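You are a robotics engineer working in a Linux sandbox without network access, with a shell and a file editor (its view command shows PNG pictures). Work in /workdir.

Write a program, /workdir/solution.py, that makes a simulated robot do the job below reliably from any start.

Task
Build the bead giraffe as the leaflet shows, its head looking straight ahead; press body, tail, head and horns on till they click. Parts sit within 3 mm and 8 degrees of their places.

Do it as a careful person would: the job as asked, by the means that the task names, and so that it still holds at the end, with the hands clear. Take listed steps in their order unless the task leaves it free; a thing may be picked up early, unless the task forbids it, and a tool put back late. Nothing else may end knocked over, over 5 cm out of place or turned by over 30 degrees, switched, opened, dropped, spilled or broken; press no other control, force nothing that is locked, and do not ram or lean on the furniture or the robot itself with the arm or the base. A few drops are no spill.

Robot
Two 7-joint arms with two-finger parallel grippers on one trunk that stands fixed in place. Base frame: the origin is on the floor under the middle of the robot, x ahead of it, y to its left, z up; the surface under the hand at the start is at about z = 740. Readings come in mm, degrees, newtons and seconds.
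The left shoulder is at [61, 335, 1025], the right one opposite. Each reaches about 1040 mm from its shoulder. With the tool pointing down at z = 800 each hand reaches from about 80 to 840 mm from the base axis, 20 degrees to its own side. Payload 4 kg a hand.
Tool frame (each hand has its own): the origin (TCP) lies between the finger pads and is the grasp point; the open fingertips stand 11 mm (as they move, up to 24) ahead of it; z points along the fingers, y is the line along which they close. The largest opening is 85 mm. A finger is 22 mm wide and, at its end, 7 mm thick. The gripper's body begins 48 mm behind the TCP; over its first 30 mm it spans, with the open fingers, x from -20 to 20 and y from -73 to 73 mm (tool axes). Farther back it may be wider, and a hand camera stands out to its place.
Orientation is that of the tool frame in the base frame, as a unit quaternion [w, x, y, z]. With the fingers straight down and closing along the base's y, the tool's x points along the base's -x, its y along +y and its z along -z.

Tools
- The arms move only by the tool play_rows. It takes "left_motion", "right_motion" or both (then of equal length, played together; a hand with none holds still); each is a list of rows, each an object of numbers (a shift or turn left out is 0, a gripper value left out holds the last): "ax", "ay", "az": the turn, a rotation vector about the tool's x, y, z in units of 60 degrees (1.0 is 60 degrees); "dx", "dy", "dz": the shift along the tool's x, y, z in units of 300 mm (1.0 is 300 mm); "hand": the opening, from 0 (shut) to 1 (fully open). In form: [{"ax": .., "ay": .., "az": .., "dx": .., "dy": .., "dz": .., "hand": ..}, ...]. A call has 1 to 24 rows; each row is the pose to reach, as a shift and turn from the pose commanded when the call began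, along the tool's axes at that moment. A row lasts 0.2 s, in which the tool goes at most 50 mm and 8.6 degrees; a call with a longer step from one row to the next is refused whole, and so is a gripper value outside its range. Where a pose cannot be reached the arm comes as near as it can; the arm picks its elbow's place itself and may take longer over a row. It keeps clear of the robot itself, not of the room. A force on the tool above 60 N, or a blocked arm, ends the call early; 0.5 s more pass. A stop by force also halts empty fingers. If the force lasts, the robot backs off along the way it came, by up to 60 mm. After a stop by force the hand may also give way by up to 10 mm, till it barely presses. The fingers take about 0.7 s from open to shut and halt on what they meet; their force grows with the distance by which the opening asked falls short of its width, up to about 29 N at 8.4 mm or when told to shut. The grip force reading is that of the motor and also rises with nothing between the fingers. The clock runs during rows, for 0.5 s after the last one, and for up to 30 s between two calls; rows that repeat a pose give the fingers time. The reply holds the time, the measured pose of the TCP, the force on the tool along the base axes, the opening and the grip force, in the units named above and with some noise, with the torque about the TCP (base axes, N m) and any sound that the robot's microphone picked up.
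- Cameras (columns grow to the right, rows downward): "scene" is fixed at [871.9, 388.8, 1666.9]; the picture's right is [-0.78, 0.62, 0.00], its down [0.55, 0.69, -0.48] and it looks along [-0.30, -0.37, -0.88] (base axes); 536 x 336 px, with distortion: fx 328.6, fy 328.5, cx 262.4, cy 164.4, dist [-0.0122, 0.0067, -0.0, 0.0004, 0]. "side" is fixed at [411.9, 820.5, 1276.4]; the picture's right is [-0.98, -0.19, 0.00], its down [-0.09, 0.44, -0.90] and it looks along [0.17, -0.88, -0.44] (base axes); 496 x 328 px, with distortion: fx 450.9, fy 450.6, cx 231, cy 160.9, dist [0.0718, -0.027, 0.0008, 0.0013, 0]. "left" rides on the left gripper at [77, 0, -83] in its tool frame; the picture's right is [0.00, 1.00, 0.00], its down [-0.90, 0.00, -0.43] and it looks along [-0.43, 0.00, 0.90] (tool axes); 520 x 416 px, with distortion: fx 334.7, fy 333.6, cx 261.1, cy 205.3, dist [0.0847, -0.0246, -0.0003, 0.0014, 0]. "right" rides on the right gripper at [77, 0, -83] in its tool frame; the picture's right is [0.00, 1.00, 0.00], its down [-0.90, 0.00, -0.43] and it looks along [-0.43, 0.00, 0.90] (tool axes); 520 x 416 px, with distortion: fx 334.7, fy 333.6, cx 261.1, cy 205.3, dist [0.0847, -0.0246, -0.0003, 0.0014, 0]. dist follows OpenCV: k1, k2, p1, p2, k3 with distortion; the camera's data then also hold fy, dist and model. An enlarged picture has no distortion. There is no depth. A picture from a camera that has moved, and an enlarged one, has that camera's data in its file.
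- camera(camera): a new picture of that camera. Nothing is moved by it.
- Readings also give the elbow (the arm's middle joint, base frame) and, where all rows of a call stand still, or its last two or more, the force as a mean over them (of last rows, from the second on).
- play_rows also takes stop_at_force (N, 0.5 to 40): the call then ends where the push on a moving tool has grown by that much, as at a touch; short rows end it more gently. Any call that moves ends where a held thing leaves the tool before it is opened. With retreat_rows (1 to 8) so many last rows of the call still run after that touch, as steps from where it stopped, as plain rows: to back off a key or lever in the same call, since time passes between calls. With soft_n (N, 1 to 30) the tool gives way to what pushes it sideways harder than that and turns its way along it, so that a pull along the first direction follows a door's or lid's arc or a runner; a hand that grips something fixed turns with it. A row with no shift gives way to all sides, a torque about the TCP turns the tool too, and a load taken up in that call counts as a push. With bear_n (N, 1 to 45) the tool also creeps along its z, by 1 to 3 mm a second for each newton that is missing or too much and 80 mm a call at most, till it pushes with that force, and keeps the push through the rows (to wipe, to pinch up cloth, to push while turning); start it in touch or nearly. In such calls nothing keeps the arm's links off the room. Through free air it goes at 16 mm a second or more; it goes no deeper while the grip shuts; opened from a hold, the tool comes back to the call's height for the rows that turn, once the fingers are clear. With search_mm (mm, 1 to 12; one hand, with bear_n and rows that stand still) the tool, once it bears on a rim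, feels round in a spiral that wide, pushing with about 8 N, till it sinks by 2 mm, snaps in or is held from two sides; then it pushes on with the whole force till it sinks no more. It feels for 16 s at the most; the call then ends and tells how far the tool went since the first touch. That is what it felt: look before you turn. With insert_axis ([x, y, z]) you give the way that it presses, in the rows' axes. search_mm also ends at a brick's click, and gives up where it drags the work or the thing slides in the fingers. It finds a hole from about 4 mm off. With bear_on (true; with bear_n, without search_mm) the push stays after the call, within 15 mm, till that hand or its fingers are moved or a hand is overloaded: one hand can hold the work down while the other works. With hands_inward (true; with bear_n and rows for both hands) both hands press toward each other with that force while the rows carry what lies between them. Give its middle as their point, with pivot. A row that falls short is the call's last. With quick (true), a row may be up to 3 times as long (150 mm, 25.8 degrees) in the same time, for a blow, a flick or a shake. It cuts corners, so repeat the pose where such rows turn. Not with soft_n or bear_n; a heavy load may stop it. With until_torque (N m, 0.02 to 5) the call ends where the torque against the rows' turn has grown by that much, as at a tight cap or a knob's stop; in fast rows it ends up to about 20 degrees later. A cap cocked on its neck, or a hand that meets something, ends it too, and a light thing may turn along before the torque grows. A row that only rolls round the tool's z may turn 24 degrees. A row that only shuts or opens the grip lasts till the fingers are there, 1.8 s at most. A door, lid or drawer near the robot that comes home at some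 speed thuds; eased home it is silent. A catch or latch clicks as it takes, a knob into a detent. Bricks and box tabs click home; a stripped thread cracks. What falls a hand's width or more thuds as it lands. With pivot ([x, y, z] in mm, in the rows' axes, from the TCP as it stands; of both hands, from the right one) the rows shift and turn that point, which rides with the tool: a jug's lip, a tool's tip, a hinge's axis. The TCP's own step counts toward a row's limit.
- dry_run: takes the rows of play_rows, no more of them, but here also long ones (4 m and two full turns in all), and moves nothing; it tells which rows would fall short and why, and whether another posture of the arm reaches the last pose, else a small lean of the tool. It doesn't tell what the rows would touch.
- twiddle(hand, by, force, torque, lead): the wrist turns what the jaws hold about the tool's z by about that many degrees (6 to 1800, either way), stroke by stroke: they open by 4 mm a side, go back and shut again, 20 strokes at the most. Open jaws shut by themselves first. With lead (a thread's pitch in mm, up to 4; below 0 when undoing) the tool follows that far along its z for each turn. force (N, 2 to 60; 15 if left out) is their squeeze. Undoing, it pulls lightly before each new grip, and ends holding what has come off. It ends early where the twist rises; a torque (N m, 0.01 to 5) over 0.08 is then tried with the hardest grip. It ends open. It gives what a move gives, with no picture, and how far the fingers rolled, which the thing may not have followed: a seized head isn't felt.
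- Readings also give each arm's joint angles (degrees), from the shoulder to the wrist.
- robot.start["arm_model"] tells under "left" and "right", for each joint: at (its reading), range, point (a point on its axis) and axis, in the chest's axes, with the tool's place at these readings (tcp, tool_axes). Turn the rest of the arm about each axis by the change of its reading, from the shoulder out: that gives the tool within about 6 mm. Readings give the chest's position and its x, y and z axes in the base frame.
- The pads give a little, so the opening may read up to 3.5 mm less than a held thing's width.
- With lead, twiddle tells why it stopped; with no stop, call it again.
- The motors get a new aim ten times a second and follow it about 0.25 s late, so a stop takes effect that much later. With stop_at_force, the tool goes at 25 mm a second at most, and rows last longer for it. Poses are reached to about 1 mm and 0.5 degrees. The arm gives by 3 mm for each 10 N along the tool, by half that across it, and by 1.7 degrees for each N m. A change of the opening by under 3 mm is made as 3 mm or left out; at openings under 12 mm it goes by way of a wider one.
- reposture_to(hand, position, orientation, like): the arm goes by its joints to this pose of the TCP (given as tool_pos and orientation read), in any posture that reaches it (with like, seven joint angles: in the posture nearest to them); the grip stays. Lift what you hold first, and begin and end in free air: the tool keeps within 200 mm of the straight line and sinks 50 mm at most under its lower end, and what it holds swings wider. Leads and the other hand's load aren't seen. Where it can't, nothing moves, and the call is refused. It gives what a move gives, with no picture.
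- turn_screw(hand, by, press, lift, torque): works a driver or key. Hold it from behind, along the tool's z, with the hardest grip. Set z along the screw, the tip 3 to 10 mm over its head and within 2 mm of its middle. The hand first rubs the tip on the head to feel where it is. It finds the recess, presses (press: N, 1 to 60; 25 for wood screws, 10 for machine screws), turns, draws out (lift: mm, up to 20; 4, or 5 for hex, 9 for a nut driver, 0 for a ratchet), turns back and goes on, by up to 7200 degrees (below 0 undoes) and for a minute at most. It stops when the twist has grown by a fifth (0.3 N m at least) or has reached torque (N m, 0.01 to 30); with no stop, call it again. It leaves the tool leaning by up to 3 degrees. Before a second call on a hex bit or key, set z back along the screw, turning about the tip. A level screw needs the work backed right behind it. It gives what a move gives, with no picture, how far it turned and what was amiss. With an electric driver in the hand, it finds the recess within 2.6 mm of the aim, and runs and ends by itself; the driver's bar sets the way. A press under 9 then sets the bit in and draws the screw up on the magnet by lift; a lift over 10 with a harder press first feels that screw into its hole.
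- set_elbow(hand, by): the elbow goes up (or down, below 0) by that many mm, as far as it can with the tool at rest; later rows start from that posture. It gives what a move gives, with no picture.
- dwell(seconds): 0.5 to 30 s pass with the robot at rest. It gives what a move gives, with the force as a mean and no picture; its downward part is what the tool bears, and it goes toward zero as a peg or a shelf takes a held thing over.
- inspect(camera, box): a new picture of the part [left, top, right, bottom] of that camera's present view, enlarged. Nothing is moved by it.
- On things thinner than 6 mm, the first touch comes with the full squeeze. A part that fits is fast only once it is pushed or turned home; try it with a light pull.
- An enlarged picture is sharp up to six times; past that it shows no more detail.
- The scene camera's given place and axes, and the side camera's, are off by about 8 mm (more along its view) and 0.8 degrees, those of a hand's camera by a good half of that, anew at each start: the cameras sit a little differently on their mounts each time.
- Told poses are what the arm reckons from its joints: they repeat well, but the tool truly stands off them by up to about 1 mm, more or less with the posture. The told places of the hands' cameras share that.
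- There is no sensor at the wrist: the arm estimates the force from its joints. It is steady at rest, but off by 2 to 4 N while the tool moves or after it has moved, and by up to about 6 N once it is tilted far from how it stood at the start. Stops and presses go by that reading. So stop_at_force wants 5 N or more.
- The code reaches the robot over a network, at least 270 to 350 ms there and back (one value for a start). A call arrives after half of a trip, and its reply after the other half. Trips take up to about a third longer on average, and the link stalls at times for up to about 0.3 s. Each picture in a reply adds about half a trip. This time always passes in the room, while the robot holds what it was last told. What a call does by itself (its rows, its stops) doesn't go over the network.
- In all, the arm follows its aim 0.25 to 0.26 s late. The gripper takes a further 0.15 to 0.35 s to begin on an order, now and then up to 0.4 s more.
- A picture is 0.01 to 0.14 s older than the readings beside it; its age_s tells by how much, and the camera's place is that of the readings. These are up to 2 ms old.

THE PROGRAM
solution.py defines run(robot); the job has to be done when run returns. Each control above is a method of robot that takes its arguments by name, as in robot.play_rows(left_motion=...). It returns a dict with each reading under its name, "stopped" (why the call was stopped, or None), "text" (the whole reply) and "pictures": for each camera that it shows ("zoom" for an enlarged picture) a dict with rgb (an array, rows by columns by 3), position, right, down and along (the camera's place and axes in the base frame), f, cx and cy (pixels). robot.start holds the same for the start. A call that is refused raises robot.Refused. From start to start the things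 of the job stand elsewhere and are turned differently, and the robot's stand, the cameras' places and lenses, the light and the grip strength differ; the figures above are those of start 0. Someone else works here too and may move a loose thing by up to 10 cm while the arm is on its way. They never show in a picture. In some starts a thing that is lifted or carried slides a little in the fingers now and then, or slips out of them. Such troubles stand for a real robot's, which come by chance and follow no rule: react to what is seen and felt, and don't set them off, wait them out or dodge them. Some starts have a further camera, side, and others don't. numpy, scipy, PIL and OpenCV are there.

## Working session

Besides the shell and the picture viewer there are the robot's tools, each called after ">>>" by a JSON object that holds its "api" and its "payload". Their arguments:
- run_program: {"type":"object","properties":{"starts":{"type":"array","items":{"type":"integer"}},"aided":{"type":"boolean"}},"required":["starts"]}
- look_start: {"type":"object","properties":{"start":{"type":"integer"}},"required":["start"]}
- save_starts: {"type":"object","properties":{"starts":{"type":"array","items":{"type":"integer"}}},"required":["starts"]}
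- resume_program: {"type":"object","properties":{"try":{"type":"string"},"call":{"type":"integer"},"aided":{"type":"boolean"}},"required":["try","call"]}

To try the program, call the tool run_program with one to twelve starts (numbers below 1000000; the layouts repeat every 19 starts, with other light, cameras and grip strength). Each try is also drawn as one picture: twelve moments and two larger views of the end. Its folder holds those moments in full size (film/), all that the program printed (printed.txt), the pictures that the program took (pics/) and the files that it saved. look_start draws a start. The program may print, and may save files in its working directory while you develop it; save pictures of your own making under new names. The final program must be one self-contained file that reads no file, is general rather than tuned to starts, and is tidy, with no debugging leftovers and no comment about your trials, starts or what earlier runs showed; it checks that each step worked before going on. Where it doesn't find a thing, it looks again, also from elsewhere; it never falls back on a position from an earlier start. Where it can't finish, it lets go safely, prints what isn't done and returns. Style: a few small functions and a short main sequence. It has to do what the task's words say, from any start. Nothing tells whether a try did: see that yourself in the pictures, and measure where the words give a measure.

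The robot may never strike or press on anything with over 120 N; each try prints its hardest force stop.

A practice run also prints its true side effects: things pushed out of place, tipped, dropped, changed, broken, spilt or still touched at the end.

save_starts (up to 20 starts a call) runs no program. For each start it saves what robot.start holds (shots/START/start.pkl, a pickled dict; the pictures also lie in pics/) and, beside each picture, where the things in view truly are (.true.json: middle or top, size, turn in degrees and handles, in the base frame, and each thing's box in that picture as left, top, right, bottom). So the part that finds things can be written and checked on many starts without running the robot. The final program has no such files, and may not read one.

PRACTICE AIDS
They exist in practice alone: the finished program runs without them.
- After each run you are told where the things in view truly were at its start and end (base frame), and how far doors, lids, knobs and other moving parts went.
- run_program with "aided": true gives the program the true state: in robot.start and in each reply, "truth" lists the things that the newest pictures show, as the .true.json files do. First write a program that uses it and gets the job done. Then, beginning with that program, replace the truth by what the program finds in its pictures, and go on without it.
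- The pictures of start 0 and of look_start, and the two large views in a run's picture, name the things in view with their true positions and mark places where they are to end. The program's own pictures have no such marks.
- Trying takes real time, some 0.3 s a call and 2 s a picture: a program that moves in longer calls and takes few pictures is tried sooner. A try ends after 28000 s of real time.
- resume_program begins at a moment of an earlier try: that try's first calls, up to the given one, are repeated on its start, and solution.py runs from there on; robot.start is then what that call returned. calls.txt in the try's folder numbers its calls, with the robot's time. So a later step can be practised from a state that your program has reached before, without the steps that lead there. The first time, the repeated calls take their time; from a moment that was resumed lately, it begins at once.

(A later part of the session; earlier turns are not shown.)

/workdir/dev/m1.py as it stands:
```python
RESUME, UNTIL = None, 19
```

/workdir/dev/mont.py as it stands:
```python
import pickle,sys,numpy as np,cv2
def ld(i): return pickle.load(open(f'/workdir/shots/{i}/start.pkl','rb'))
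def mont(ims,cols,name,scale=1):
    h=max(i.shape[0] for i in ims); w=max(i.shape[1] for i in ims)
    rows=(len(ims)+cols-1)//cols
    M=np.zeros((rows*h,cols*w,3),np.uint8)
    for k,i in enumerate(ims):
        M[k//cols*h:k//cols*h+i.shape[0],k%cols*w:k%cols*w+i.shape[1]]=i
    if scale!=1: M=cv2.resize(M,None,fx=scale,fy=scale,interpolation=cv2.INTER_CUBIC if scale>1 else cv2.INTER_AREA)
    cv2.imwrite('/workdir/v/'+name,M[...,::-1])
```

```bash
cd /workdir && cat src/50_search* src/90_main*; cat dev/h.py; cat dev/mk.sh dev/build.py dev/sm.sh
```

```text
# ---------------------------------------------------------------- finding things

TABLE, MAT, MAT_SIZE = 740.0, 746.0, np.array([300.0, 600.0])
CELL = 3.0
AREA = np.array([(240, -570), (1000, 570)])

# The ways a part can rest: a turn that lays it on a side, and the headings worth trying.
ROUND, HALF = range(0, 360, 15), range(0, 180, 30)
SIDES = [0 * X, 90 * X, -90 * X, 90 * Y, -90 * Y, 180 * X]
RESTS = {'body': [(side, ROUND) for side in SIDES[:5]], 'head': [(side, ROUND) for side in SIDES],
         'block': [(0 * X, ROUND[:12])], 'horn': [(90 * Y, ROUND[::2])], 'tail': [(78 * Y, ROUND[::2])],
         'leg': [(0 * X, [0]), (90 * Y, ROUND[:12]), (30 * Y, [-30, 0, 30]), (55 * Y, [-30, 0, 30])],
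         **dict.fromkeys(('hoof', 'orange', 'yellow'), [(0 * X, [0]), (90 * Y, HALF)])}


def floor_under(points, supports):
    """The height of the highest support under each point."""
    heights = np.full(points.shape[:-1], TABLE)
    for support in supports:
        local = apply(inverse(support.pose), points[..., :2] @ np.eye(2, 3) + support.centre[2] * Z)
        heights[support.bulk.distance(local) < -1] = support.centre[2] + support.bulk.half[2]
    return heights


def resting(thing, R):
    """The thing turned by R, standing at the origin."""
    thing = thing.at(pose(R=R))
    return thing.at(pose(-np.r_[thing.centre[:2], thing.corners()[:, 2].min()], R))


def settle(thing, supports, most=3.0):
    """The thing as it must rest on a support, if it was seen about so."""
    R, half = thing.pose[:3, :3], thing.bulk.half
    lying = thing.bulk.lathed and abs(R[2, 2]) < 0.5
    up = unit(Z - R[:, 2] * R[2, 2]) if lying else max((*R.T, *-R.T), key=lambda axis: axis[2])
    if thing.kind not in PEGS and angle(up, Z) < (125 / half.max() if lying or not thing.bulk.lathed else 12):
        thing = thing.at(moved(thing.pose, np.r_[0, 0, 0, swing(up, Z)], thing.centre))
    gap = gap_under(thing, supports)
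    return thing.at(shifted(thing.pose, -gap * Z)) if abs(gap) < most else thing


def gap_under(thing, supports):
    points = thing.corners() if thing.kind in PEGS else apply(thing.pose, thing.bulk.skin(3)[:, :3])
    return (points[:, 2] - floor_under(points, supports)).min()


def top_views(views, colours, area, height, known=()):
    """For each cell of a level grid, the share of the views that show each colour there, known things left out."""
    shape = ((area[1] - area[0]) / CELL).astype(int)
    total = np.zeros((*shape, len(colours) + 1), np.float32)
    for view in views:
        free = 1 - view.cover([view.fingers, *known])
        images = np.dstack([view.channels[colour] * free for colour in colours] + [255 * free])
        total += view.ground(images, np.r_[area[0], height], CELL, shape)
    return np.moveaxis(total[..., :-1] / np.maximum(total[..., -1:], 300), -1, 0)


def top_view(views, colour, height):
    return top_views(views, [colour], AREA, height)[0]


class Footprints:
    """A top view of the parts that are not known yet, each cut a little above what it rests on."""

    def __init__(self, views, area, known, supports, furniture):
        cells = area[0] + CELL * np.moveaxis(np.indices(((area[1] - area[0]) / CELL).astype(int)), 0, -1)
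        floors = floor_under(cells, supports)
        self.places = np.dstack([cells, floors])
        ground = furniture[0].distance(self.places - 50 * Z) < -12
        for leaflet in furniture[2:]:
            ground &= leaflet.distance(self.places + 8 * Z) > 0
        self.filled = ground * sum((floors == floor) * ramp(top_views(views, (WARM, YELLOW, RED), area, floor + 8, known), 0.5, 0.9)
                                   for floor in np.unique(floors))

    def spots(self):
        """The middles of the filled patches, the fullest first."""
        blurred = ndimage.gaussian_filter(self.filled[WARM], 1.5) + 1e-6 * self.places.sum(-1)
        peaks = (blurred > 0.2) & (blurred == ndimage.maximum_filter(blurred, 7))
        return self.places[peaks][np.argsort(-blurred[peaks])]

    def guess(self, kind, R, allowed):
        """How well a kind of thing, turned by R, fills the plan at best, and the thing put there."""
        thing = resting(Thing(kind, pose()), R)
        n = int(thing.bulk.half.max() / CELL) + 7
        gap = thing.distance(np.dstack([*(np.indices((2 * n + 1,) * 2) - n) * CELL, np.full((2 * n + 1,) * 2, 8)]))
        inside, around = gap < 0.5, (gap > 3) & (gap < 8)
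        inside, around = inside / inside.sum(), around / around.sum()
        response = (cv2.filter2D(self.filled[WARM], -1, 0.5 * inside - 0.7 * around, borderType=cv2.BORDER_CONSTANT)
                    + cv2.filter2D(self.filled[thing.bulk.colour], -1, 0.5 * inside, borderType=cv2.BORDER_CONSTANT))[allowed]
        return response.max(), thing.at(shifted(thing.pose, self.places[allowed][response.argmax()]))

    def guesses(self, kinds, spot, radius):
        """Likely poses of these kinds of things near a spot."""
        allowed, found = np.linalg.norm(self.places[..., :2] - spot[:2], axis=-1) < radius, []
        for kind in kinds:
            for side, headings in RESTS[kind]:
                tried = [self.guess(kind, turn(heading * Z) @ turn(side), allowed) for heading in headings]
                found += sorted(tried, key=lambda pair: -pair[0])[:6]
        least = max(0.6 * max(score for score, _ in found), 0.08)
        return [thing for score, thing in found if score > least]


def recognise(guesses, views, others, supports):
    """The guess that the views confirm best once it is fitted to them."""
    def judged(thing, count, reaches):
        seen = best_views(views, thing.centre, count)
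        thing = fit(thing, seen, reaches)
        near = [other for other in others if other.distance(thing.centre) < 100]
        thing.score = match(thing, seen, near) * ramp(abs(gap_under(thing, supports)), 12, 2) * (len(seen) > 1)
        return thing

    rough = [judged(thing, 4, (5, 4, 3, 2) if thing.kind in SMALL else (12, *COARSE, 2)) for thing in guesses]
    fine = [judged(thing, 7, FINE) for thing in sorted(rough, key=lambda thing: -thing.score)[:4]]
    return max(fine, key=lambda thing: thing.score, default=None)


def fullest(image, size):
    """Where a window of a size holds most of a top view."""
    share = cv2.blur(image, tuple(int(s / CELL) for s in size[::-1]), borderType=cv2.BORDER_CONSTANT)
    return AREA[0] + CELL * np.array(np.unravel_index(share.argmax(), share.shape))


def find_base(views, shape):
    middle = np.r_[fullest(top_view(views, GREEN, MAT + 15), (135, 135)), MAT - 2]
    seen = best_views(views, middle + 20 * Z, 6)
    if len(seen) < 2:
        raise Trouble('the base is not in sight')
    bases = [Thing('base', pose(middle, turn(yaw * Z)), shape) for yaw in range(0, 360, 30)]
    bases = [fit(base, seen, (20, 15, 12, *COARSE), (20, 20, 0.2, 0.2, 0.2, 20)) for base in bases]
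    return max(bases, key=lambda base: sum(match(fit(base, [view], COARSE[2:]), [view]) for view in seen))


def find_furniture(views):
    """Table, mat and the two leaflets, as solids."""
    grey, green, corner = top_view(views, GREY, TABLE + 4), top_view(views, PALE, TABLE + 4), AREA[0]
    rough, grey = fullest(grey - 3 * green, MAT_SIZE), grey - green > 0.5
    table, mat = (corner + CELL * np.argwhere(ndimage.binary_opening(mask, iterations=3)) for mask in (green > 0.7, grey))
    middle, _, yaw = cv2.minAreaRect(np.float32(mat[(np.abs(mat - rough) < MAT_SIZE / 2 + 14).all(1)]))
    things = [Thing('table', pose(), [box((*table.min(0), 600), (1300, table[:, 1].max(), TABLE))]),
              Thing('mat', pose((*middle, 0), turn(((yaw + 45) % 90 - 45) * Z)), [box((*-MAT_SIZE / 2, 700), (*MAT_SIZE / 2, MAT))])]
    edge = middle[0] + MAT_SIZE[0] / 2
    first = int((edge + 12 - corner[0]) / CELL)
    feet = corner[0] + CELL * (first - 0.5 + grey[first:].argmax(0))
    across = corner[1] + CELL * np.arange(grey.shape[1]) - middle[1]
    for side in (-1, 1):
        use = grey[first:].any(0) & (across * side > 0)
        foot, slant = least_squares(lambda p: np.r_[p[0] + p[1] * across[use] - feet[use], p[1]],
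                                    (np.median(np.r_[feet[use], edge + 30]), 0), loss='cauchy', f_scale=2).x
        low, high = sorted((0, 520 * side))
        T = pose((foot, middle[1], TABLE), turn(-np.degrees(slant) * Z) @ turn(-62 * Y))
        things.append(Thing('leaflet', T, [box((0, low, -200), (420, high, 0))]))
    return things


# ---------------------------------------------------------------- the job

def upright(part):
    return abs(part.pose[2, 2]) > 0.9999 if part.kind in BEADS else part.pose[2, 2] > 0.9999


def make_way(world, parts):
    """Shifts one of the parts, or else something that hems the first of them in."""
    move = next(filter(None, (plan_shift(world, part) for part in parts)), None)
    if not move or move.cost > 3:
        near = [thing for thing in world.around(parts[0])
                if thing.kind not in world.fixed and parts[0].distance(thing.skin()[:, :3]).min() < 35]
        move = min(filter(None, [move] + [plan_shift(world, thing) for thing in near]), key=lambda move: move.cost, default=None)
    if not move:
        raise Trouble(f'no grasp was found for the {parts[0].kind}', parts[0].centre)
    shift(world, move)


def next_move(world, step):
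    """The move that mounts a part for this step; parts are stood up or freed first where need be."""
    for attempt in range(5):
        parts = [thing for thing in world.loose if thing.kind == step.kind]
        if not parts:
            raise Trouble(f'no {step.kind} is in sight')
        parts.sort(key=lambda part: (not upright(part), np.linalg.norm(part.centre - world.giraffe.centre)))
        for part in parts:
            if part.kind in PEGS or upright(part):
                move = plan_mount(world, step, part)
                if move.cost < 4 + 3 * attempt:
                    return move
        make_way(world, parts)
    raise Trouble(f'no good grasp was found for the {step.kind}', parts[0].centre)


def firm(world):
    """Whether the base lies flat and is borne wherever parts are pressed on."""
    points = apply(world.giraffe.pose, list(itertools.product((-48, 44), (-15, 15), (0,))))
    return upright(world.giraffe) and np.abs(floor_under(points, world.supports[:1]) - points[:, 2]).max() < 2


def prepare(world):
    """Finds everything, and makes the base stand firm."""
    if not world.calibrated:
        world.look_over()
    for _ in range(3):
        if firm(world):
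            return
        make_way(world, [world.giraffe])
        world.look_at_giraffe()
    raise Trouble('the base does not stand firm')


def steps(world):
    """The leaflet's steps, with the horns in the order that leaves the easier way to the second one."""
    def hindrance(order):
        trial = copy.copy(world)
        trial.record(world.built + order[:1])
        return min((plan_mount(trial, order[1], horn).cost for horn in horns), default=0)

    yield from STEPS[:-2]
    horns = [thing for thing in world.loose if thing.kind == 'horn']
    horns += [horn.at(place) for horn in horns for place in free_places(world, horn, *STANCES['horn'])[0][:1]]
    yield from min(STEPS[-2:], STEPS[:-3:-1], key=hindrance)


def build(world, step):
    """Puts a step's part on, presses it home if it has to click, and checks that it sits."""
    if step not in world.built:
        mount(world, step, next_move(world, step))
    if step.press and not world.clicked:
        press(world, world.busy, step)
    if not in_place(world, world.busy, step):
        world.record(world.built[:-1])
        world.look_again()
        if not world.missing()[step.kind]:
            raise Trouble(f'the {step.kind} came off again', look=False)
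        world.record(world.built + [step])
        raise Trouble(f'the {step.kind} was not seen to sit', look=False)
    if step.press and not world.clicked:
        raise Trouble(f'the {step.kind} did not click', look=False)


def empty_hands(world):
    """Puts back what a hand still holds."""
    for arm in world.arms:
        if arm.load:
            arm.width = 0
            arm.grip(0)
            if arm.opening > 2:
                set_down(world, arm, arm.source)
        arm.load = None


def recover(world, trouble):
    empty_hands(world)
    if trouble.look and world.calibrated:
        if trouble.place is not None and world.giraffe:
            world.look_closer(trouble.place, 260)
        if trouble.place is None or world.missing() or not world.giraffe:
            world.look_again()


def persist(world, task, *arguments):
    """Tries a task a few times, looking again after each setback; returns the last one if none of the tries worked."""
    trouble = None
    for _ in range(6):
        try:
            if trouble:
                recover(world, trouble)
            task(world, *arguments)
        except Trouble as setback:
            trouble = setback
            log('TROUBLE', trouble)
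        else:
            for arm in world.arms:
                arm.tried.clear()
            return None
    return trouble


def withdraw(world):
    empty_hands(world)
    for arm in sorted(world.arms, key=lambda arm: arm is not world.busy):
        arm.park()


def assemble(world):
    """Builds the giraffe as far as it can; yields what is amiss."""
    trouble = persist(world, prepare)
    if not trouble:
        for step in steps(world):
            trouble = persist(world, build, step)
            if step not in world.built:
                break
            if trouble:
                yield trouble
        else:
            yield persist(world, head_turn)
            return
    yield trouble
    yield 'not put on: ' + ', '.join(step.kind for step in STEPS if step not in world.built)


def run(robot):
    world = World(robot)
    faults = [*assemble(world), persist(world, withdraw)]
    print('; '.join(f'Not done: {fault}' for fault in faults if fault) or 'The giraffe is built.')
import pickle, sys, time, os, traceback
np.set_printoptions(precision=1, suppress=True, linewidth=200)
cv2.setNumThreads(1)
LOG = None
def log(*a):
    global LOG
    LOG = LOG or open('log.txt', 'w')
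    print(*a, file=LOG, flush=True)
class Proxy:
    def __init__(s, robot, n=0):
        s.robot, s.n, s.start, s.Refused, s.last = robot, n, robot.start, robot.Refused, robot.start
    def __getattr__(s, name):
        def f(**k):
            st = [x.name for x in traceback.extract_stack()[:-1] if x.name not in ('call', 'follow', 'picture', '<listcomp>', '<genexpr>', 'wrapped')]
            st = st[st.index('run') + 1:] if 'run' in st else st
            try: r = getattr(s.robot, name)(**k)
            except s.Refused as e:
                s.n += 1; log(s.n, 'REFUSED', name, '>'.join(st[-3:]), e); raise
            s.n += 1
            if name == 'play_rows':
                side = 'left' if 'left_motion' in k else 'right'
                extra = [l for l in r['text'].split('\n') if l and not l.startswith(('time', 'left_', 'right_', 'chest', 'truth', 'left joints', 'right joints'))]
                log(s.n, 't%.0f' % r['time'], '>'.join(st[-3:]), side[0], len(k[side + '_motion']), np.array(r[side + '_tool_pos']), 'F', np.array(r[side + '_contact_force']), 'o', r[side + '_opening'], '|'.join(extra)[:260])
                s.last = r
            elif name == 'dry_run':
                if 'fall short' in r['text']: log(s.n, 'dry', '>'.join(st[-3:]), r['text'][:200].replace('\n', ' '))
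            else: log(s.n, name, '>'.join(st[-3:]), r['text'][:0])
            if r.get('truth'): s.truth = r['truth']
            return r
        return f
def pack(t):
    if t is None: return None
    return (t.kind, t.pose, t.score, None if t.shape is SHAPES.get(t.kind) else [(s.points, s.colour, s.lathed, s.normal, s.weight, s.fur) for s in t.shape])
def unpack(d):
    if d is None: return None
    t = Thing(d[0], d[1], d[3] and [Solid(*s) for s in d[3]]); t.score = d[2]; return t
ARM_KEYS = 'offset aim readings mount lens correction white source tried width'.split()
def save(world, tag):
    n = world.arms[0].robot.n
    d = dict(n=n, tag=tag, furniture=list(map(pack, world.furniture)), giraffe=pack(world.giraffe), loose=list(map(pack, world.loose)),
             built=[STEPS.index(s) for s in world.built], misc={k: getattr(world, k) for k in ('fixed', 'clicked', 'calibrated')}, busy=world.arms.index(world.busy), start={k: v for k, v in START.items() if k != 'truth'},
             arms=[{**{k: getattr(a, k) for k in ARM_KEYS}, 'load': pack(a.load), 'reading': {k: v for k, v in a.reading.items() if k != 'pictures'}} for a in world.arms])
    pickle.dump(d, open(f'cp{n}.pkl', 'wb')); log('CHECKPOINT', n, tag)
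def restore(robot, path):
    global START
    d = pickle.load(open(path, 'rb')); START = d['start']
    p = Proxy(robot, d['n']) if robot else Proxy(type('R', (), dict(start=START, Refused=Exception)), d['n'])
    p.start = START; w = World(p)
    w.furniture, w.giraffe, w.loose = list(map(unpack, d['furniture'])), unpack(d['giraffe']), list(map(unpack, d['loose']))
    w.built = [STEPS[i] for i in d['built']]; w.__dict__.update(d.get('misc', dict(calibrated=True))); w.busy = w.arms[d.get('busy', 1)]
    for a, s in zip(w.arms, d['arms']):
        a.__dict__.update(s); a.load = unpack(s['load'])
    return w
def fresh(robot):
    global START
    START = robot.start
    return World(Proxy(robot))
def tilt(t): return angle(t.pose[:3, 2], Z)
def yaw(t): return np.degrees(np.arctan2(t.pose[1, 0], t.pose[0, 0]))
def show(t): return f'{t.kind}{t.centre} y{yaw(t):.1f} t{tilt(t):.1f} s{t.score:.2f}'
def desc(m):
    if not m or not m.arm: return 'NONE'
    G = m.grip.pose; mid = point(G, [0, 0, fingertip(m.grip.width)])
    return f"{m.arm.side[0]} c{m.cost:.1f} w{m.grip.width:.0f} tip{mid} lean{angle(m.take[:3,2],-Z):.0f}/{angle(m.put[:3,2],-Z):.0f} b{angle(point(G,m.arm.mount[:3,3]),Z):.0f} {show(m.part)}"
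def overlay(view, things, others=(), name=''):
    im = np.clip(view.rgb * 1.3 / view.arm.white, 0, 255).astype(np.uint8)
    for t in things:
        E = edges_of(t, view, 1.5, others)
        for p, o, s, w in zip(view.project(E.place)[0], E.offset, E.strength, E.weight):
            if w > 0: cv2.circle(im, (int(round(p[0])), int(round(p[1]))), 1, (0, 0, 255) if s > .3 and abs(o) < .6 else (255, 0, 255), -1)
    os.makedirs('ov', exist_ok=True)
    cv2.imwrite(f'ov/{view.n:04d}{name}.jpg', im[..., ::-1])
_picture = Arm.picture
def picture(self, box):
    v = _picture(self, box); v.n = self.robot.n; return v
Arm.picture = picture
_fit = fit
def fit(thing, views, reaches, *a, **k):
    t = _fit(thing, views, reaches, *a, **k)
    caller = sys._getframe(1).f_code.co_name
    if len(views) == 1 and caller not in ('judged', '<lambda>', '<genexpr>', '<listcomp>', 'find_base'):
        others = k.get('others', a[2] if len(a) > 2 else ())
        d = inverse(thing.pose) @ t.pose
        log('  fit', caller, show(t), 'moved', (t.centre - thing.centre).round(2), turn_of(t.pose[:3, :3] @ thing.pose[:3, :3].T), 'match %.2f' % match(t, views, others))
        overlay(views[0], [t], others)
    return t
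def spy(name, after=None):
    f = globals()[name]
    def wrapped(*a, **k):
        t = time.process_time(); r = f(*a, **k)
        if after: log('  ' + name, 'cpu%.0f' % (time.process_time() - t), after(r, *a))
        return r
    globals()[name] = wrapped
spy('plan_mount', lambda r, *a: desc(r))
spy('plan_shift', lambda r, *a: desc(r))
def report(world):
    log('giraffe', show(world.giraffe), 'missing', dict(world.missing()))
    for t in world.loose: log('   ', show(t))
    for a in world.arms: log(a.side, a.offset, a.correction[:3, 3], turn_of(a.correction[:3, :3]).round(2))
_persist = persist
def persist(world, task, *a):
    if task is build and a[0] in world.built: return None
    if task is prepare and world.built: return None
    if task is build and len(world.built) >= UNTIL: return Trouble('stop')
    r = _persist(world, task, *a)
    if task in (build, prepare) and world.giraffe: save(world, f'{len(world.built)} {a[0].kind if a else "prepared"}')
    return r
_take_stock = World.take_stock
def take_stock(self, views):
    _take_stock(self, views); report(self); save(self, 'looked')
World.take_stock = take_stock
_look_closer = World.look_closer
def look_closer(self, place, size=130):
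    before = list(self.loose); _look_closer(self, place, size)
    log('CLOSER', place, size, 'out', [show(t) for t in before if t not in self.loose], 'in', [show(t) for t in self.loose if t not in before])
World.look_closer = look_closer
def run(robot):
    t0 = time.time()
    world = restore(robot, RESUME) if RESUME else fresh(robot)
    try:
        faults = [*assemble(world), persist(world, withdraw)]
        print('; '.join(f'Not done: {fault}' for fault in faults if fault) or 'The giraffe is built.')
    except Exception:
        log(traceback.format_exc()); print(traceback.format_exc()[-300:])
    import resource
    log('END real', round(time.time() - t0), 'cpu', round(time.process_time()), 'MB', resource.getrusage(0).ru_maxrss // 1000)
# usage: mk.sh [rundir call] [until]
cd /workdir
if [ -n "$2" ]; then echo "RESUME, UNTIL = '/workdir/runs/$1/cp$2.pkl', ${3:-19}" > dev/m1.py; else echo "RESUME, UNTIL = None, ${1:-19}" > dev/m1.py; fi
python3 dev/build.py h.py m1.py
import sys,glob
files=sorted(glob.glob('/workdir/src/*.py'))
s=''.join(open(f).read() for f in files)
open('/workdir/dev/sol.py','w').write(s)
for a in sys.argv[1:]: s+='\n\n'+open('/workdir/dev/'+a).read()
open('/workdir/solution.py','w').write(s)
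compile(s,'solution.py','exec'); print(s.count('\n'),'lines')
# usage: sm.sh runprefix
for d in /workdir/runs/$1_*; do echo "== $(basename $d) $(grep END $d/log.txt) snaps $(grep -c 'heard.*snap' $d/log.txt) other: $(grep -o 'heard:[^|;]*' $d/log.txt | grep -v snap | sort | uniq -c | tr -s ' \n' ' ')"
grep -E "TROUBLE|^HEAD|REFUSED" $d/log.txt | cut -c1-150 | uniq -c | tr -s ' '
grep ^depth $d/log.txt | awk '$NF<4 || $2=="horn" || $2=="tail" {printf "%s%s%s%s ", $2,$3,$4,$NF}'; echo
grep "fit seen" $d/log.txt | awk '{split($3,a,"["); if ($NF<0.45) printf "%s %s; ", a[1], $NF}'; echo
done
```

```bash
cd /workdir; ls runs | tail -20; cat dev/inhand.py; ls dev | tr '\n' ' '; df -h /workdir | tail -1
```

```text
018_start0
019_start0
020_start0
021_start0
022_start0
023_start1
023_start11
023_start2
023_start3
023_start4
023_start6
024_start11
025_start20
025_start22
025_start23
025_start25
025_start26
025_start30
026_start25
027_start26
import sys,glob,re
import numpy as np
rows=[]
for f in sorted(glob.glob(f'/workdir/runs/{sys.argv[1]}_*/log.txt')):
    L=open(f).read().split('\n'); st=None; name=f.split('/')[-2][4:]
    for i,l in enumerate(L):
        if 'plan_mount' in l: plan=re.search(r'lean\S+ b\d+',l); plan=plan and plan.group(0)
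        if 'mount>pick>grip' in l: o0=float(re.search(r' o ([\d.]+)',l).group(1)); st=0; os_=[]
        m=re.search(r' o ([\d.]+)',l)
        if m and st==0: os_.append(float(m.group(1)))
        if 'fit sight_load' in l and st==0:
            st=1; kind=re.search(r'load (\w+)',l).group(1); v=[float(x) for x in re.findall(r'-?\d+\.\d*',l.split('moved')[1])]
            ms=float(L[i+1].split()[-1]) if 'sight_load' in L[i+1] else -1
        if st==1 and (l.startswith('depth') or 'TROUBLE' in l):
            st=2; d=l.split()[-1]
            odd=abs(v[2])>1.3 or np.linalg.norm(v[3:6])>2.5 or abs(os_[-1]-o0)>.4 or ms<.5 or not l.startswith('depth') or (float(d)<6 and kind not in('horn',))
            rows.append(odd)
            if odd: print(name,kind,plan,'o',o0,os_[-1],'xy%.1f z%.1f tilt%.1f'%(np.hypot(*v[:2]),v[2],np.linalg.norm(v[3:6])),'m',v[6],ms,'->',d)
print(len(rows),sum(rows))
D0.pkl __pycache__ all.sh build.py cal0.py fin.sh h.py hand_view.py inhand.py lg.sh lib0.py m.py m1.py m2.py m3.py meas.py mk.sh mont.py o1.py o10.py o11.py o12.py o13.py o14.py o15.py o16.py o2.py o3.py o4.py o5.py o6.py o7.py o8.py o9.py off.py p0.py sm.sh sol.py t1.py t2.py t_common.py t_survey.py views0.pkl /dev/vda        252G  4.7G   77G   6% /
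```

```bash
cd /workdir && bash dev/sm.sh 025; python3 dev/inhand.py 025
```

```text
== 025_start20 END real 1367 cpu 81 MB 246 snaps 5 other: 
 1 HEAD 3 0.5573531886863474 0.48474056370507934 [ 0.7 -0.1 1.4] [0. 0. 0.8]
tail(0,0)7.9 horn(0,0)-1.3 horn(0,0)7.9 horn(0,0)-4.0 horn(0,0)-3.2 horn(0.8,0)5.1 
yellow 0.37; 
== 025_start22 END real 1464 cpu 102 MB 251 snaps 5 other:  1 heard: thud 
 1 TROUBLE the body slipped
 1 TROUBLE the horn slipped
 1 HEAD 3 0.5246762169339285 0.49289596319613177 [0.1 0.4 1.6] [-0. -0. -0.3]
tail(0,0)-0.5 tail(0,0)7.9 head(0,0)-4.7 horn(0,0)-0.3 horn(0,0)7.3 horn(0,0)7.6 

== 025_start23 END real 1539 cpu 175 MB 250 snaps 5 other:  1 heard: thud 
 1 TROUBLE the hoof slipped
 1 HEAD 3 0.6727981457262129 0.5565427022331654 [-0.4 -0.4 1.6] [ 0. -0. -0.3]
hoof(0,0)1.5 body(0,0)-2.0 tail(0,0)7.6 horn(0,0)0.2 horn(0,0)7.4 horn(0,0)-0.5 horn(0,0)0.1 horn(0.8,0)7.5 
hoof 0.44; 
== 025_start25 END real 1612 cpu 83 MB 251 snaps 5 other: 
 1 TROUBLE the fingers met something near the hoof
 1 TROUBLE the leg would not go on
 1 HEAD 3 0.6090785155193659 0.49124207093865524 [ 0.2 -0.6 1. ] [ 0. -0. -0.7]
leg(0,0)-0.2 leg(0,0)0.1 leg(0.8,0)0.3 leg(-0.8,0)-0.3 leg(0,0.9)0.5 leg(0,-0.9)-0.0 leg(1.6,0)0.9 leg(-1.6,0)-0.0 leg(0,0)0.7 tail(0,0)-0.9 tail(0,0)7.6 horn(0,0)6.5 horn(0,0)-1.5 horn(0,0)1.0 horn(0.8,0)7.6 
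yellow 0.41; yellow 0.41; horn 0.44; 
== 025_start26 END real 1889 cpu 136 MB 250 snaps 5 other:  1 heard: thud, thud 
 1 TROUBLE the giraffe is not where it was
 1 TROUBLE the left arm fell short
 1 411 REFUSED reposture_to survey>use>park it found no way there; nothing moved
 1 451 REFUSED reposture_to survey>use>park it found no way there; nothing moved
 1 491 REFUSED reposture_to pick>use>park it found no way there; nothing moved
 1 585 REFUSED reposture_to pick>use>park it found no way there; nothing moved
 1 TROUBLE the tail would not go on
 1 670 REFUSED reposture_to orbit>use>park it found no way there; nothing moved
 1 685 REFUSED reposture_to pick>use>park it found no way there; nothing moved
 1 725 REFUSED reposture_to pick>use>park it found no way there; nothing moved
 1 758 REFUSED reposture_to pick>use>park it found no way there; nothing moved
 1 808 REFUSED reposture_to pick>use>park it found no way there; nothing moved
 1 854 REFUSED reposture_to survey>use>park it found no way there; nothing moved
 1 894 REFUSED reposture_to survey>use>park it found no way there; nothing moved
 1 TROUBLE the yellow came off again
 1 HEAD 3 0.571653527884676 0.5046277564664954 [-0.1 -0.5 1.5] [0. 0. 0.2]
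tail(0,0)1.0 tail(0,0)0.6 tail(0.8,0)0.1 tail(-0.8,0)0.5 tail(0,0.9)0.1 tail(0,-0.9)0.5 tail(1.6,0)0.3 tail(-1.6,0)0.6 tail(0,0)7.8 yellow(0,0)-1.4 horn(0,0)-1.8 horn(0,0)7.5 horn(0,0)6.3 
yellow 0.36; yellow 0.07; yellow 0.08; yellow 0.08; yellow 0.05; horn 0.43; 
== 025_start30 END real 2021 cpu 201 MB 250 snaps 4 other:  1 heard: thud 
 1 TROUBLE the hoof slipped
 1 TROUBLE the fingers met something near the hoof
 1 TROUBLE the horn was missed
 1 TROUBLE the horn has slid in the fingers
 1 TROUBLE the horn came off again
 2 TROUBLE there is no way to the horn
 1 TROUBLE the horn has slid in the fingers
 7 TROUBLE there is no way to set the horn down
body(0,0)0.5 tail(0,0)8.4 horn(0,0)-1.4 horn(0,0)0.5 horn(0.8,0)8.1 horn(0,0)3.3 horn(0,0)3.9 horn(0.8,0)3.8 horn(-0.8,0)3.5 horn(0,0.9)0.5 horn(0,-0.9)2.0 horn(1.6,0)4.0 
yellow 0.41; horn 0.12; horn 0.01; horn 0.04; horn 0.02; 
start20 leg lean0/0 b31 o 17.5 17.5 xy0.1 z-1.9 tilt0.5 m 0.79 0.79 -> 8.3
start20 orange lean0/0 b35 o 22.0 22.0 xy0.1 z-2.0 tilt1.1 m 0.87 0.81 -> 7.7
start20 yellow lean0/0 b35 o 22.5 22.5 xy0.5 z-1.7 tilt0.7 m 0.81 0.72 -> 7.6
start20 orange lean10/10 b44 o 24.0 24.0 xy0.5 z-1.1 tilt2.9 m 0.65 0.59 -> 8.0
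start20 yellow lean0/0 b35 o 22.5 22.5 xy0.7 z-1.9 tilt1.0 m 0.81 0.71 -> 8.8
start20 head lean20/20 b51 o 36.0 36.0 xy0.4 z-0.1 tilt2.9 m 0.78 0.78 -> 10.8
start20 horn lean0/90 b121 o 12.8 12.8 xy0.1 z-1.2 tilt4.3 m 0.63 0.59 -> -4.0
start22 leg lean10/10 b39 o 16.7 16.7 xy0.4 z1.7 tilt1.3 m 0.78 0.83 -> 8.0
start22 tail lean0/80 b36 o 20.5 20.5 xy0.1 z-1.7 tilt0.1 m 0.51 0.47 -> -0.5
start22 orange lean0/0 b35 o 22.0 22.0 xy0.2 z3.0 tilt2.1 m 0.69 0.71 -> 8.0
start22 yellow lean10/10 b44 o 23.2 23.2 xy0.6 z-0.9 tilt2.6 m 0.76 0.7 -> 8.4
start22 head lean10/10 b45 o 36.0 36.0 xy0.4 z5.4 tilt16.2 m 0.42 0.45 -> -4.7
start23 hoof lean0/0 b35 o 19.5 19.5 xy0.0 z-1.3 tilt0.4 m 0.59 0.57 -> 1.5
start23 body lean20/20 b55 o 54.1 54.1 xy0.9 z-1.4 tilt4.2 m 0.78 0.58 -> -2.0
start23 head lean10/10 b42 o 35.8 35.8 xy0.6 z1.0 tilt3.1 m 0.57 0.54 -> 12.1
start23 horn lean1/90 b46 o 12.8 12.8 xy0.1 z1.1 tilt1.2 m 0.43 0.42 -> -0.5
start25 hoof lean10/10 b44 o 19.6 19.6 xy0.4 z1.7 tilt2.8 m 0.64 0.73 -> 8.2
start25 leg lean20/20 b48 o 18.1 16.6 xy0.2 z0.1 tilt1.9 m 0.69 0.72 -> 7.8
start25 leg lean10/10 b39 o 16.6 16.6 xy0.6 z3.8 tilt3.1 m 0.66 0.67 -> 8.2
start25 leg lean30/30 b58 o 16.6 16.6 xy0.4 z0.3 tilt4.4 m 0.8 0.84 -> 8.0
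start25 leg lean30/30 b57 o 18.1 18.1 xy0.3 z-0.2 tilt9.5 m 0.39 0.39 -> -0.2
start25 leg lean30/30 b57 o 16.3 16.3 xy0.3 z-0.4 tilt3.5 m 0.87 0.95 -> 0.7
start25 tail lean0/80 b38 o 20.4 20.4 xy0.1 z-0.5 tilt0.5 m 0.61 0.61 -> -0.9
start25 orange lean20/20 b52 o 24.1 24.1 xy0.5 z-0.9 tilt3.4 m 0.81 0.78 -> 8.3
start26 hoof lean0/0 b35 o 20.9 20.9 xy0.6 z-0.2 tilt1.5 m 0.76 0.73 -> was
start26 leg lean0/0 b31 o 16.8 16.5 xy0.4 z-3.1 tilt2.1 m 0.71 0.7 -> 8.0
start26 tail lean1/80 b38 o 20.3 20.3 xy0.3 z-0.4 tilt0.4 m 0.54 0.52 -> 1.0
start26 tail lean7/90 b47 o 20.3 20.3 xy0.2 z-0.2 tilt4.1 m 0.7 0.71 -> 7.8
start26 orange lean20/20 b52 o 22.0 22.0 xy0.5 z1.1 tilt3.5 m 0.77 0.76 -> 8.0
start26 orange lean0/0 b35 o 24.1 24.1 xy0.1 z-2.0 tilt0.6 m 0.75 0.68 -> 7.5
start26 yellow lean0/0 b35 o 22.3 22.0 xy0.2 z2.1 tilt0.6 m 0.75 0.65 -> 4.4
start26 yellow lean20/20 b52 o 23.5 22.3 xy0.6 z-0.6 tilt5.0 m 0.78 0.75 -> -1.4
start26 yellow lean20/20 b52 o 22.0 22.0 xy0.5 z0.6 tilt6.8 m 0.77 0.81 -> 7.7
start26 head lean20/20 b52 o 36.0 36.0 xy0.3 z0.2 tilt2.7 m 0.71 0.76 -> 11.4
start30 body lean20/20 b55 o 54.0 54.0 xy0.4 z-1.5 tilt0.2 m 0.75 0.65 -> 0.5
start30 orange lean0/0 b35 o 23.1 23.1 xy0.6 z-1.6 tilt0.5 m 0.82 0.72 -> 7.8
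start30 yellow lean10/10 b44 o 23.1 23.1 xy0.6 z0.5 tilt3.6 m 0.79 0.82 -> 8.1
start30 head lean20/20 b52 o 36.0 36.0 xy0.5 z1.3 tilt3.3 m 0.63 0.65 -> 11.3
start30 horn lean0/90 b46 o 12.7 12.7 xy0.2 z-5.0 tilt0.5 m 0.25 0.27 -> fingers
start30 horn lean1/90 b46 o 12.7 12.7 xy0.3 z-5.5 tilt0.5 m 0.36 0.4 -> 3.3
start30 horn lean0/90 b120 o 12.7 12.7 xy0.2 z1.0 tilt0.1 m 0.21 0.13 -> fingers
120 41
```

```bash
cd /workdir && grep -E "plan_|CHECKPOINT|TROUBLE" runs/025_start20/log.txt | tail -22 | cut -c1-170; echo; grep -E "plan_|CHECKPOINT|TROUBLE" runs/025_start30/log.txt | tail -42 | cut -c1-170; cat dev/off.py dev/o12.py dev/all.sh
```

```text
  plan_mount cpu0 r c0.1 w24 tip[0.8 0.  3.6] lean10/10 b44 orange[724.4 -80.1 754. ] y8.3 t0.0 s0.76
CHECKPOINT 553 15 orange
  plan_mount cpu0 r c0.1 w24 tip[0.  0.  3.5] lean0/0 b35 yellow[ 679.8 -268.3  754. ] y4.9 t0.0 s0.81
CHECKPOINT 576 16 yellow
  plan_mount cpu0 r c0.1 w35 tip[-6.7 -0.   7.5] lean20/20 b51 head[ 734.  -202.3  760. ] y-167.9 t0.0 s0.65
CHECKPOINT 602 17 head
  plan_mount cpu1 NONE
  plan_mount cpu1 l c1.6 w12 tip[-2.9  0.   9.1] lean60/30 b63 horn[ 458.7 -362.9  752.1] y-137.5 t89.2 s0.62
  plan_mount cpu3 l c7.2 w12 tip[ 4.5  0.  16. ] lean0/90 b121 horn[ 500.  -100.   753.6] y180.0 t90.0 s0.66
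  plan_mount cpu3 l c7.2 w12 tip[ 4.5  0.  16. ] lean0/90 b121 horn[ 500.  -100.   753.6] y180.0 t90.0 s0.62
  plan_mount cpu0 r c2.6 w12 tip[-2.8  0.  15.5] lean9/80 b39 horn[ 457.9 -435.1  746.2] y-53.4 t88.7 s0.66
  plan_mount cpu1 l c2.1 w12 tip[-2.9  0.   9.1] lean60/30 b63 horn[ 458.7 -362.9  752.1] y-137.5 t89.2 s0.62
  plan_mount cpu2 l c5.1 w12 tip[ 4.5  0.  16. ] lean0/90 b121 horn[ 500.  -100.   753.6] y180.0 t90.0 s0.66
  plan_mount cpu2 l c5.1 w12 tip[ 4.5  0.  16. ] lean0/90 b121 horn[ 500.  -100.   753.6] y180.0 t90.0 s0.62
  plan_mount cpu0 r c1.8 w12 tip[-4.5  0.  22. ] lean1/90 b46 horn[ 458.7 -362.9  752.1] y-137.5 t89.2 s0.62
CHECKPOINT 645 18 horn
  plan_mount cpu1 NONE
  plan_shift cpu0 r c0.9 w12 tip[ 4.5  0.  16. ] lean1/0 b120 horn[ 457.9 -435.1  746.2] y-53.4 t88.7 s0.66
  plan_mount cpu1 l c7.2 w12 tip[ 4.5  0.  16. ] lean0/90 b121 horn[500.7 -99.5 752.1] y-179.8 t90.0 s0.66
  plan_shift cpu0 r c0.1 w12 tip[ 4.5  0.  16. ] lean0/0 b120 horn[500.7 -99.5 752.1] y-179.8 t90.0 s0.66
  plan_mount cpu1 l c7.2 w12 tip[ 4.5  0.  16. ] lean0/90 b121 horn[500.5 -99.7 752.1] y-179.9 t90.0 s0.66
CHECKPOINT 734 19 horn

CHECKPOINT 693 15 orange
  plan_mount cpu0 r c0.1 w24 tip[0.8 0.  3.6] lean10/10 b44 yellow[670.9   2.7 754. ] y-2.3 t0.0 s0.79
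CHECKPOINT 716 16 yellow
  plan_mount cpu0 l c0.6 w35 tip[-6.7 -0.   7.5] lean20/20 b52 head[745.1 -40.4 760. ] y120.7 t0.0 s0.61
CHECKPOINT 745 17 head
  plan_mount cpu0 r c1.6 w12 tip[-4.5  0.  16. ] lean1/90 b48 horn[ 627.  -348.   746.1] y-34.4 t88.9 s0.78
  plan_mount cpu0 r c2.5 w12 tip[-4.5  0.  16. ] lean0/90 b48 horn[ 760.4 -237.9  752.1] y144.2 t90.5 s0.71
  plan_mount cpu0 r c1.6 w12 tip[-4.4  0.  15.2] lean10/80 b39 horn[ 560.  -100.   753.6] y180.0 t90.0 s0.78
  plan_mount cpu0 r c1.6 w12 tip[-4.4  0.  15.2] lean10/80 b39 horn[ 560.  -100.   753.6] y180.0 t90.0 s0.71
  plan_mount cpu1 r c5.1 w12 tip[-1.7  0.  22.4] lean11/100 b56 horn[ 627.  -348.   746.1] y-34.4 t88.9 s0.78
  plan_mount cpu0 r c5.1 w12 tip[-1.7  0.  22.4] lean10/100 b56 horn[ 760.4 -237.9  752.1] y144.2 t90.5 s0.71
  plan_mount cpu1 l c1.5 w12 tip[-4.5  0.  22. ] lean0/90 b46 horn[ 560.  -100.   753.6] y180.0 t90.0 s0.78
  plan_mount cpu1 l c1.5 w12 tip[-4.5  0.  22. ] lean0/90 b46 horn[ 560.  -100.   753.6] y180.0 t90.0 s0.71
  plan_mount cpu0 r c1.5 w12 tip[-4.5  0.  22. ] lean1/90 b46 horn[ 627.  -348.   746.1] y-34.4 t88.9 s0.78
TROUBLE the horn was missed
  plan_mount cpu0 r c1.5 w12 tip[-4.5  0.  22. ] lean1/90 b46 horn[ 568.8 -364.5  746.1] y60.7 t89.1 s0.69
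CHECKPOINT 822 18 horn
  plan_mount cpu0 r c5.2 w12 tip[-1.7  0.  22.4] lean10/100 b56 horn[ 760.6 -237.7  752.1] y-42.8 t90.0 s0.70
  plan_shift cpu0 r c1.4 w12 tip[-4.5  0.  10. ] lean0/0 b50 horn[ 760.6 -237.7  752.1] y-42.8 t90.0 s0.70
  plan_mount cpu0 l c1.5 w12 tip[-4.5  0.  22. ] lean0/90 b46 horn[561.3 -99.8 752.1] y-179.9 t90.1 s0.70
TROUBLE the horn has slid in the fingers
  plan_mount cpu0 l c3.0 w12 tip[-4.5  0.  22. ] lean1/90 b46 horn[560.9 -97.8 752.1] y-77.8 t89.1 s0.70
CHECKPOINT 1054 looked
TROUBLE the horn came off again
  plan_mount cpu0 l c4.3 w12 tip[ 5.5  0.  21.1] lean1/80 b108 horn[414.4 321.4 747.1] y132.0 t79.1 s0.66
  plan_shift cpu0 l c0.8 w12 tip[ 4.4  0.  15.2] lean1/10 b110 horn[414.4 321.4 747.1] y132.0 t79.1 s0.66
  plan_mount cpu0 l c1.5 w12 tip[-4.5  0.  22. ] lean0/90 b46 horn[539.5  99.6 752.1] y-141.8 t90.0 s0.66
TROUBLE there is no way to the horn
  plan_mount cpu0 l c3.0 w12 tip[-4.5  0.  22. ] lean0/90 b46 horn[539.5  99.6 752.1] y-141.8 t90.0 s0.66
TROUBLE there is no way to the horn
  plan_mount cpu0 l c4.5 w12 tip[ 4.5  0.  22. ] lean0/90 b118 horn[539.5  99.6 752.1] y-141.8 t90.0 s0.66
  plan_shift cpu0 l c0.1 w12 tip[ 4.5  0.  16. ] lean0/0 b121 horn[539.5  99.6 752.1] y-141.8 t90.0 s0.66
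  plan_mount cpu1 r c6.0 w12 tip[ 4.5  0.  16. ] lean0/90 b120 horn[540.  100.3 752.1] y-71.7 t90.1 s0.66
TROUBLE the horn has slid in the fingers
TROUBLE there is no way to set the horn down
CHECKPOINT 1107 18 horn
TROUBLE there is no way to set the horn down
TROUBLE there is no way to set the horn down
TROUBLE there is no way to set the horn down
TROUBLE there is no way to set the horn down
TROUBLE there is no way to set the horn down
TROUBLE there is no way to set the horn down
import os; os.environ['OMP_NUM_THREADS']=os.environ['OPENBLAS_NUM_THREADS']='1'
import pickle,sys,time; sys.path.insert(0,'/workdir/dev')
from mont import *
from sol import *
cv2.setNumThreads(1)
np.set_printoptions(precision=2,suppress=True,linewidth=200)
class A:
    def __init__(s): s.correction=np.eye(4); s.white=np.ones(3); s.opening=85; s.offset=np.zeros(3); s.pose=pose()
    fingers=Arm.fingers
MOUNT=pose((77,0,-83),np.array([[0,1,0],[-.902,0,-.432],[-.432,0,.902]]).T)
def load(n):
    d=pickle.load(open(f'/workdir/data/s{n}.pkl','rb')); arms={'left':A(),'right':A()}; V={}
    for t,s,c in d['log']:
        arms[s].pose=camera_pose(c)@inverse(MOUNT); V.setdefault((t,s),[]).append(View(c,arms[s]))
    for s,a in arms.items():
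        a.white=white_of(V['survey',s])
        for v in V['survey',s]+V['cal',s]: v.develop()
    return d,arms,V
def draw(view,things,gain=1.4,reach=1.5,others=()):
    im=np.clip(view.rgb*gain/view.arm.white,0,255).astype(np.uint8)
    for t in things:
        E=edges_of(t,view,reach,others)
        for p,o,s,w in zip(view.project(E.place)[0],E.offset,E.strength,E.weight):
            if w>0: im[int(round(p[1])),int(round(p[0]))]=(0,0,255) if s>0 and abs(o)<.6 else (255,0,255)
    return im
def tilt(t): return angle(t.pose[:3,2],Z)
def yaw(t): return np.degrees(np.arctan2(t.pose[1,0],t.pose[0,0]))
def world(n):
    d,arms,V=load(n); S=V['survey','left']+V['survey','right']
    for s,c in pickle.load(open(f'/workdir/data/c{n}.pkl','rb')).items(): arms[s].correction,arms[s].offset=c
    w=World.__new__(World); w.built=[]; w.loose=[]; w.furniture=find_furniture(S)
    T=[t for t in d['start']['truth'] if 'base' in t['name']][0]
    w.giraffe=settle(fit(Thing('base',pose(np.array(T['centre'])-47*Z,turn(T['yaw']*Z))),V['cal','right'],(4,4,*FINE)),w.furniture[1:2])
    return d,arms,V,S,w
def check(n,d,w):
    nb=0; left=list(w.loose); out=[]; errs=[]
    for t in d['start']['truth']:
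        k=t['name'].split()[0 if 'bead' in t['name'] else 1]
        if k=='base': continue
        if k=='neck': k=['orange','yellow'][nb%2]; nb+=1
        c=lambda x: point(x.pose,[0,0,72.5]) if x.kind=='body' and tilt(x)<10 else x.centre
        if k=='body': m=[x for x in left if x.kind==k]
        else: m=[x for x in left if x.kind==k and np.linalg.norm(x.centre-t['centre'])<6]
        if not m: out.append(f"MISSING {k} {t['centre']} {t['tilt']}"); continue
        x=m[0]; left.remove(x); ti=tilt(x); ti=min(ti,180-ti)
        if k!='body': errs.append(np.linalg.norm(x.centre-t['centre']))
        if abs(ti-min(t['tilt'],180-t["tilt"]))>12 or x.score<.5: out.append(f"{k} tilt {ti:.0f}/{t['tilt']} s{x.score:.2f}")
    print(n,'err max %.1f mean %.1f'%(max(errs),np.mean(errs)),out,'|',' '.join(f"{x.kind}({x.score:.2f},{tilt(x):.0f})"+('' if x.kind in('head','horn','tail','block') else str(x.centre.round())) for x in left))
def beads(d):
    nb=0
    for t in d['start']['truth']:
        k=t['name'].split()[0]
        if k=='neck': k=['orange','yellow'][nb%2]; nb+=1
        if k in BEADS: th=Thing(k,pose()); yield th.at(pose(t['centre']-th.bulk.middle)),t['tilt']
def crops(views,place,things,size=90,out=200,count=7,gain=1.4):
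    ims=[]; place=np.array(place,float)
    for v in best_views(views,place,count):
        p,q=v.project(place); k=out/(size*v.f/q[2])
        M=np.array([[k,0,out/2-k*p[0]],[0,k,out/2-k*p[1]]])
        im=cv2.warpAffine(np.clip(v.rgb*gain/v.arm.white,0,255).astype(np.uint8),M,(out,out),flags=cv2.INTER_CUBIC)
        for t in things:
            if t.distance(place)>size: continue
            E=edges_of(t,v,1.5)
            for u,o,s,w in zip(v.project(E.place)[0]@M[:,:2].T+M[:,2],E.offset,E.strength,E.weight):
                if w>0 and 0<u[0]<out-1 and 0<u[1]<out-1: cv2.circle(im,(int(round(u[0])),int(round(u[1]))),0,(0,0,255) if s>.3 and abs(o)<.8 else (255,0,255),-1)
        ims.append(im)
    return ims+[np.zeros((out,out,3),np.uint8)]*(count-len(ims))
from off import *
class FakeRobot:
    def __init__(s,start): s.start=start
def real_world(n):
    d=pickle.load(open(f'/workdir/data/s{n}.pkl','rb')); w=World(FakeRobot(d['start']))
    w.furniture,w.giraffe,w.loose=pickle.load(open(f'/workdir/data/w{n}.pkl','rb')); return w
def desc(m):
    if not m or not m.arm: return 'NONE'
    G=m.grip.pose; mid=point(G,[0,0,fingertip(m.grip.width)])
    return f"{m.arm.side[0]} c{m.cost:.1f} w{m.grip.width:.0f} lean{angle(m.take[:3,2],-Z):.0f}/{angle(m.put[:3,2],-Z):.0f} b{angle(point(G,m.arm.mount[:3,3]),Z):.0f}"
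if __name__=='__main__':
  for n in map(int,sys.argv[1:]):
    w=real_world(n); out=[]; t0=time.time(); V=len(sys.argv)==2
    if not firm(w):
        m=plan_shift(w,w.giraffe); out.append('base '+desc(m))
        if m: g=w.giraffe.at(m.put@inverse(m.grip.pose)); out[-1]+=f' by {np.linalg.norm(g.centre-w.giraffe.centre):.0f} {angle(g.pose[:3,0],w.giraffe.pose[:3,0]):.0f}'; w.giraffe=g
    import sol; sol.log=print
    def fake_shift(world,m):
        out.append(f'SHIFT {m.part.kind} {desc(m)}'); world.remove(m.part); world.add(m.part.at(m.put@inverse(m.grip.pose)))
    sol.shift=fake_shift
    for step in steps(w):
        t=time.time()
        try:
            m=next_move(w,step); w.remove(m.part)
            if V or m.cost>3: out.append(f'{step.kind} {desc(m)} t{time.time()-t:.0f}')
        except Trouble as e: out.append('TROUBLE '+str(e))
        w.record(w.built+[step])
    print(n,'t%.0f'%(time.time()-t0),*out,sep='\n' if V else ' | ')
# usage: all.sh script.py
python3 $1 0 1 2 3 4 5 6 7 8 9 > /tmp/a.txt 2>&1 & python3 $1 10 11 12 13 14 15 16 17 18 > /tmp/b.txt 2>&1; wait; cat /tmp/a.txt /tmp/b.txt | tr -s ' ' | tr -d "'" | cut -c1-520
```

```bash
cd /workdir && for s in 20 22 25; do grep -A12 -E "^depth (horn|tail).* [5-9]\.[0-9]$" runs/025_start$s/log.txt | grep -E "^depth|mount>feel|touch|snap" | cut -c1-150; done | head -60
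```

```text
depth tail (0, 0) 7.9 7.9
419 t809 build>mount>feel r 1 [410.4 -79.1 893.8] F [-1.1 -1.9  4. ] o 20.5 
depth horn (0, 0) 7.9 7.9
630 t1258 build>mount>feel r 1 [ 414.4 -173.4 1004.7] F [ 2.3 -0.1  6.5] o 12.8 
depth horn (0.8, 0) 5.1 5.1
716 t1447 build>mount>feel l 6 [ 370.4 -143.8 1003.2] F [-3.5  0.9  8. ] o 12.8 
depth tail (0, 0) 7.9 7.9
484 t968 build>mount>feel r 1 [472.1 -11.3 888.4] F [ 0.8 -1.3  3.5] o 20.5 
depth horn (0, 0) 7.3 7.3
743 t1500 build>mount>feel l 1 [ 390.6   28.8 1009.1] F [1.1 1.1 7.7] o 12.7 
depth horn (0, 0) 7.6 7.6
780 t1579 build>mount>feel r 1 [ 390.4  -25.5 1004.4] F [-1.9 -1.2  5.4] o 12.7 
depth tail (0, 0) 7.6 7.6
630 t1214 build>mount>feel r 1 [617.   -3.5 888.7] F [-2.3 -0.5  3.3] o 20.4 
depth horn (0, 0) 6.5 6.5
833 t1633 build>mount>feel r 1 [ 630.4  -79.8 1011.8] F [0.8 0.  6.2] o 12.9 
depth horn (0.8, 0) 7.6 7.6
885 t1730 build>mount>feel r 1 [ 608.9  -74.6 1011.4] F [-0.7  1.5  5.4] o 12.9 
```

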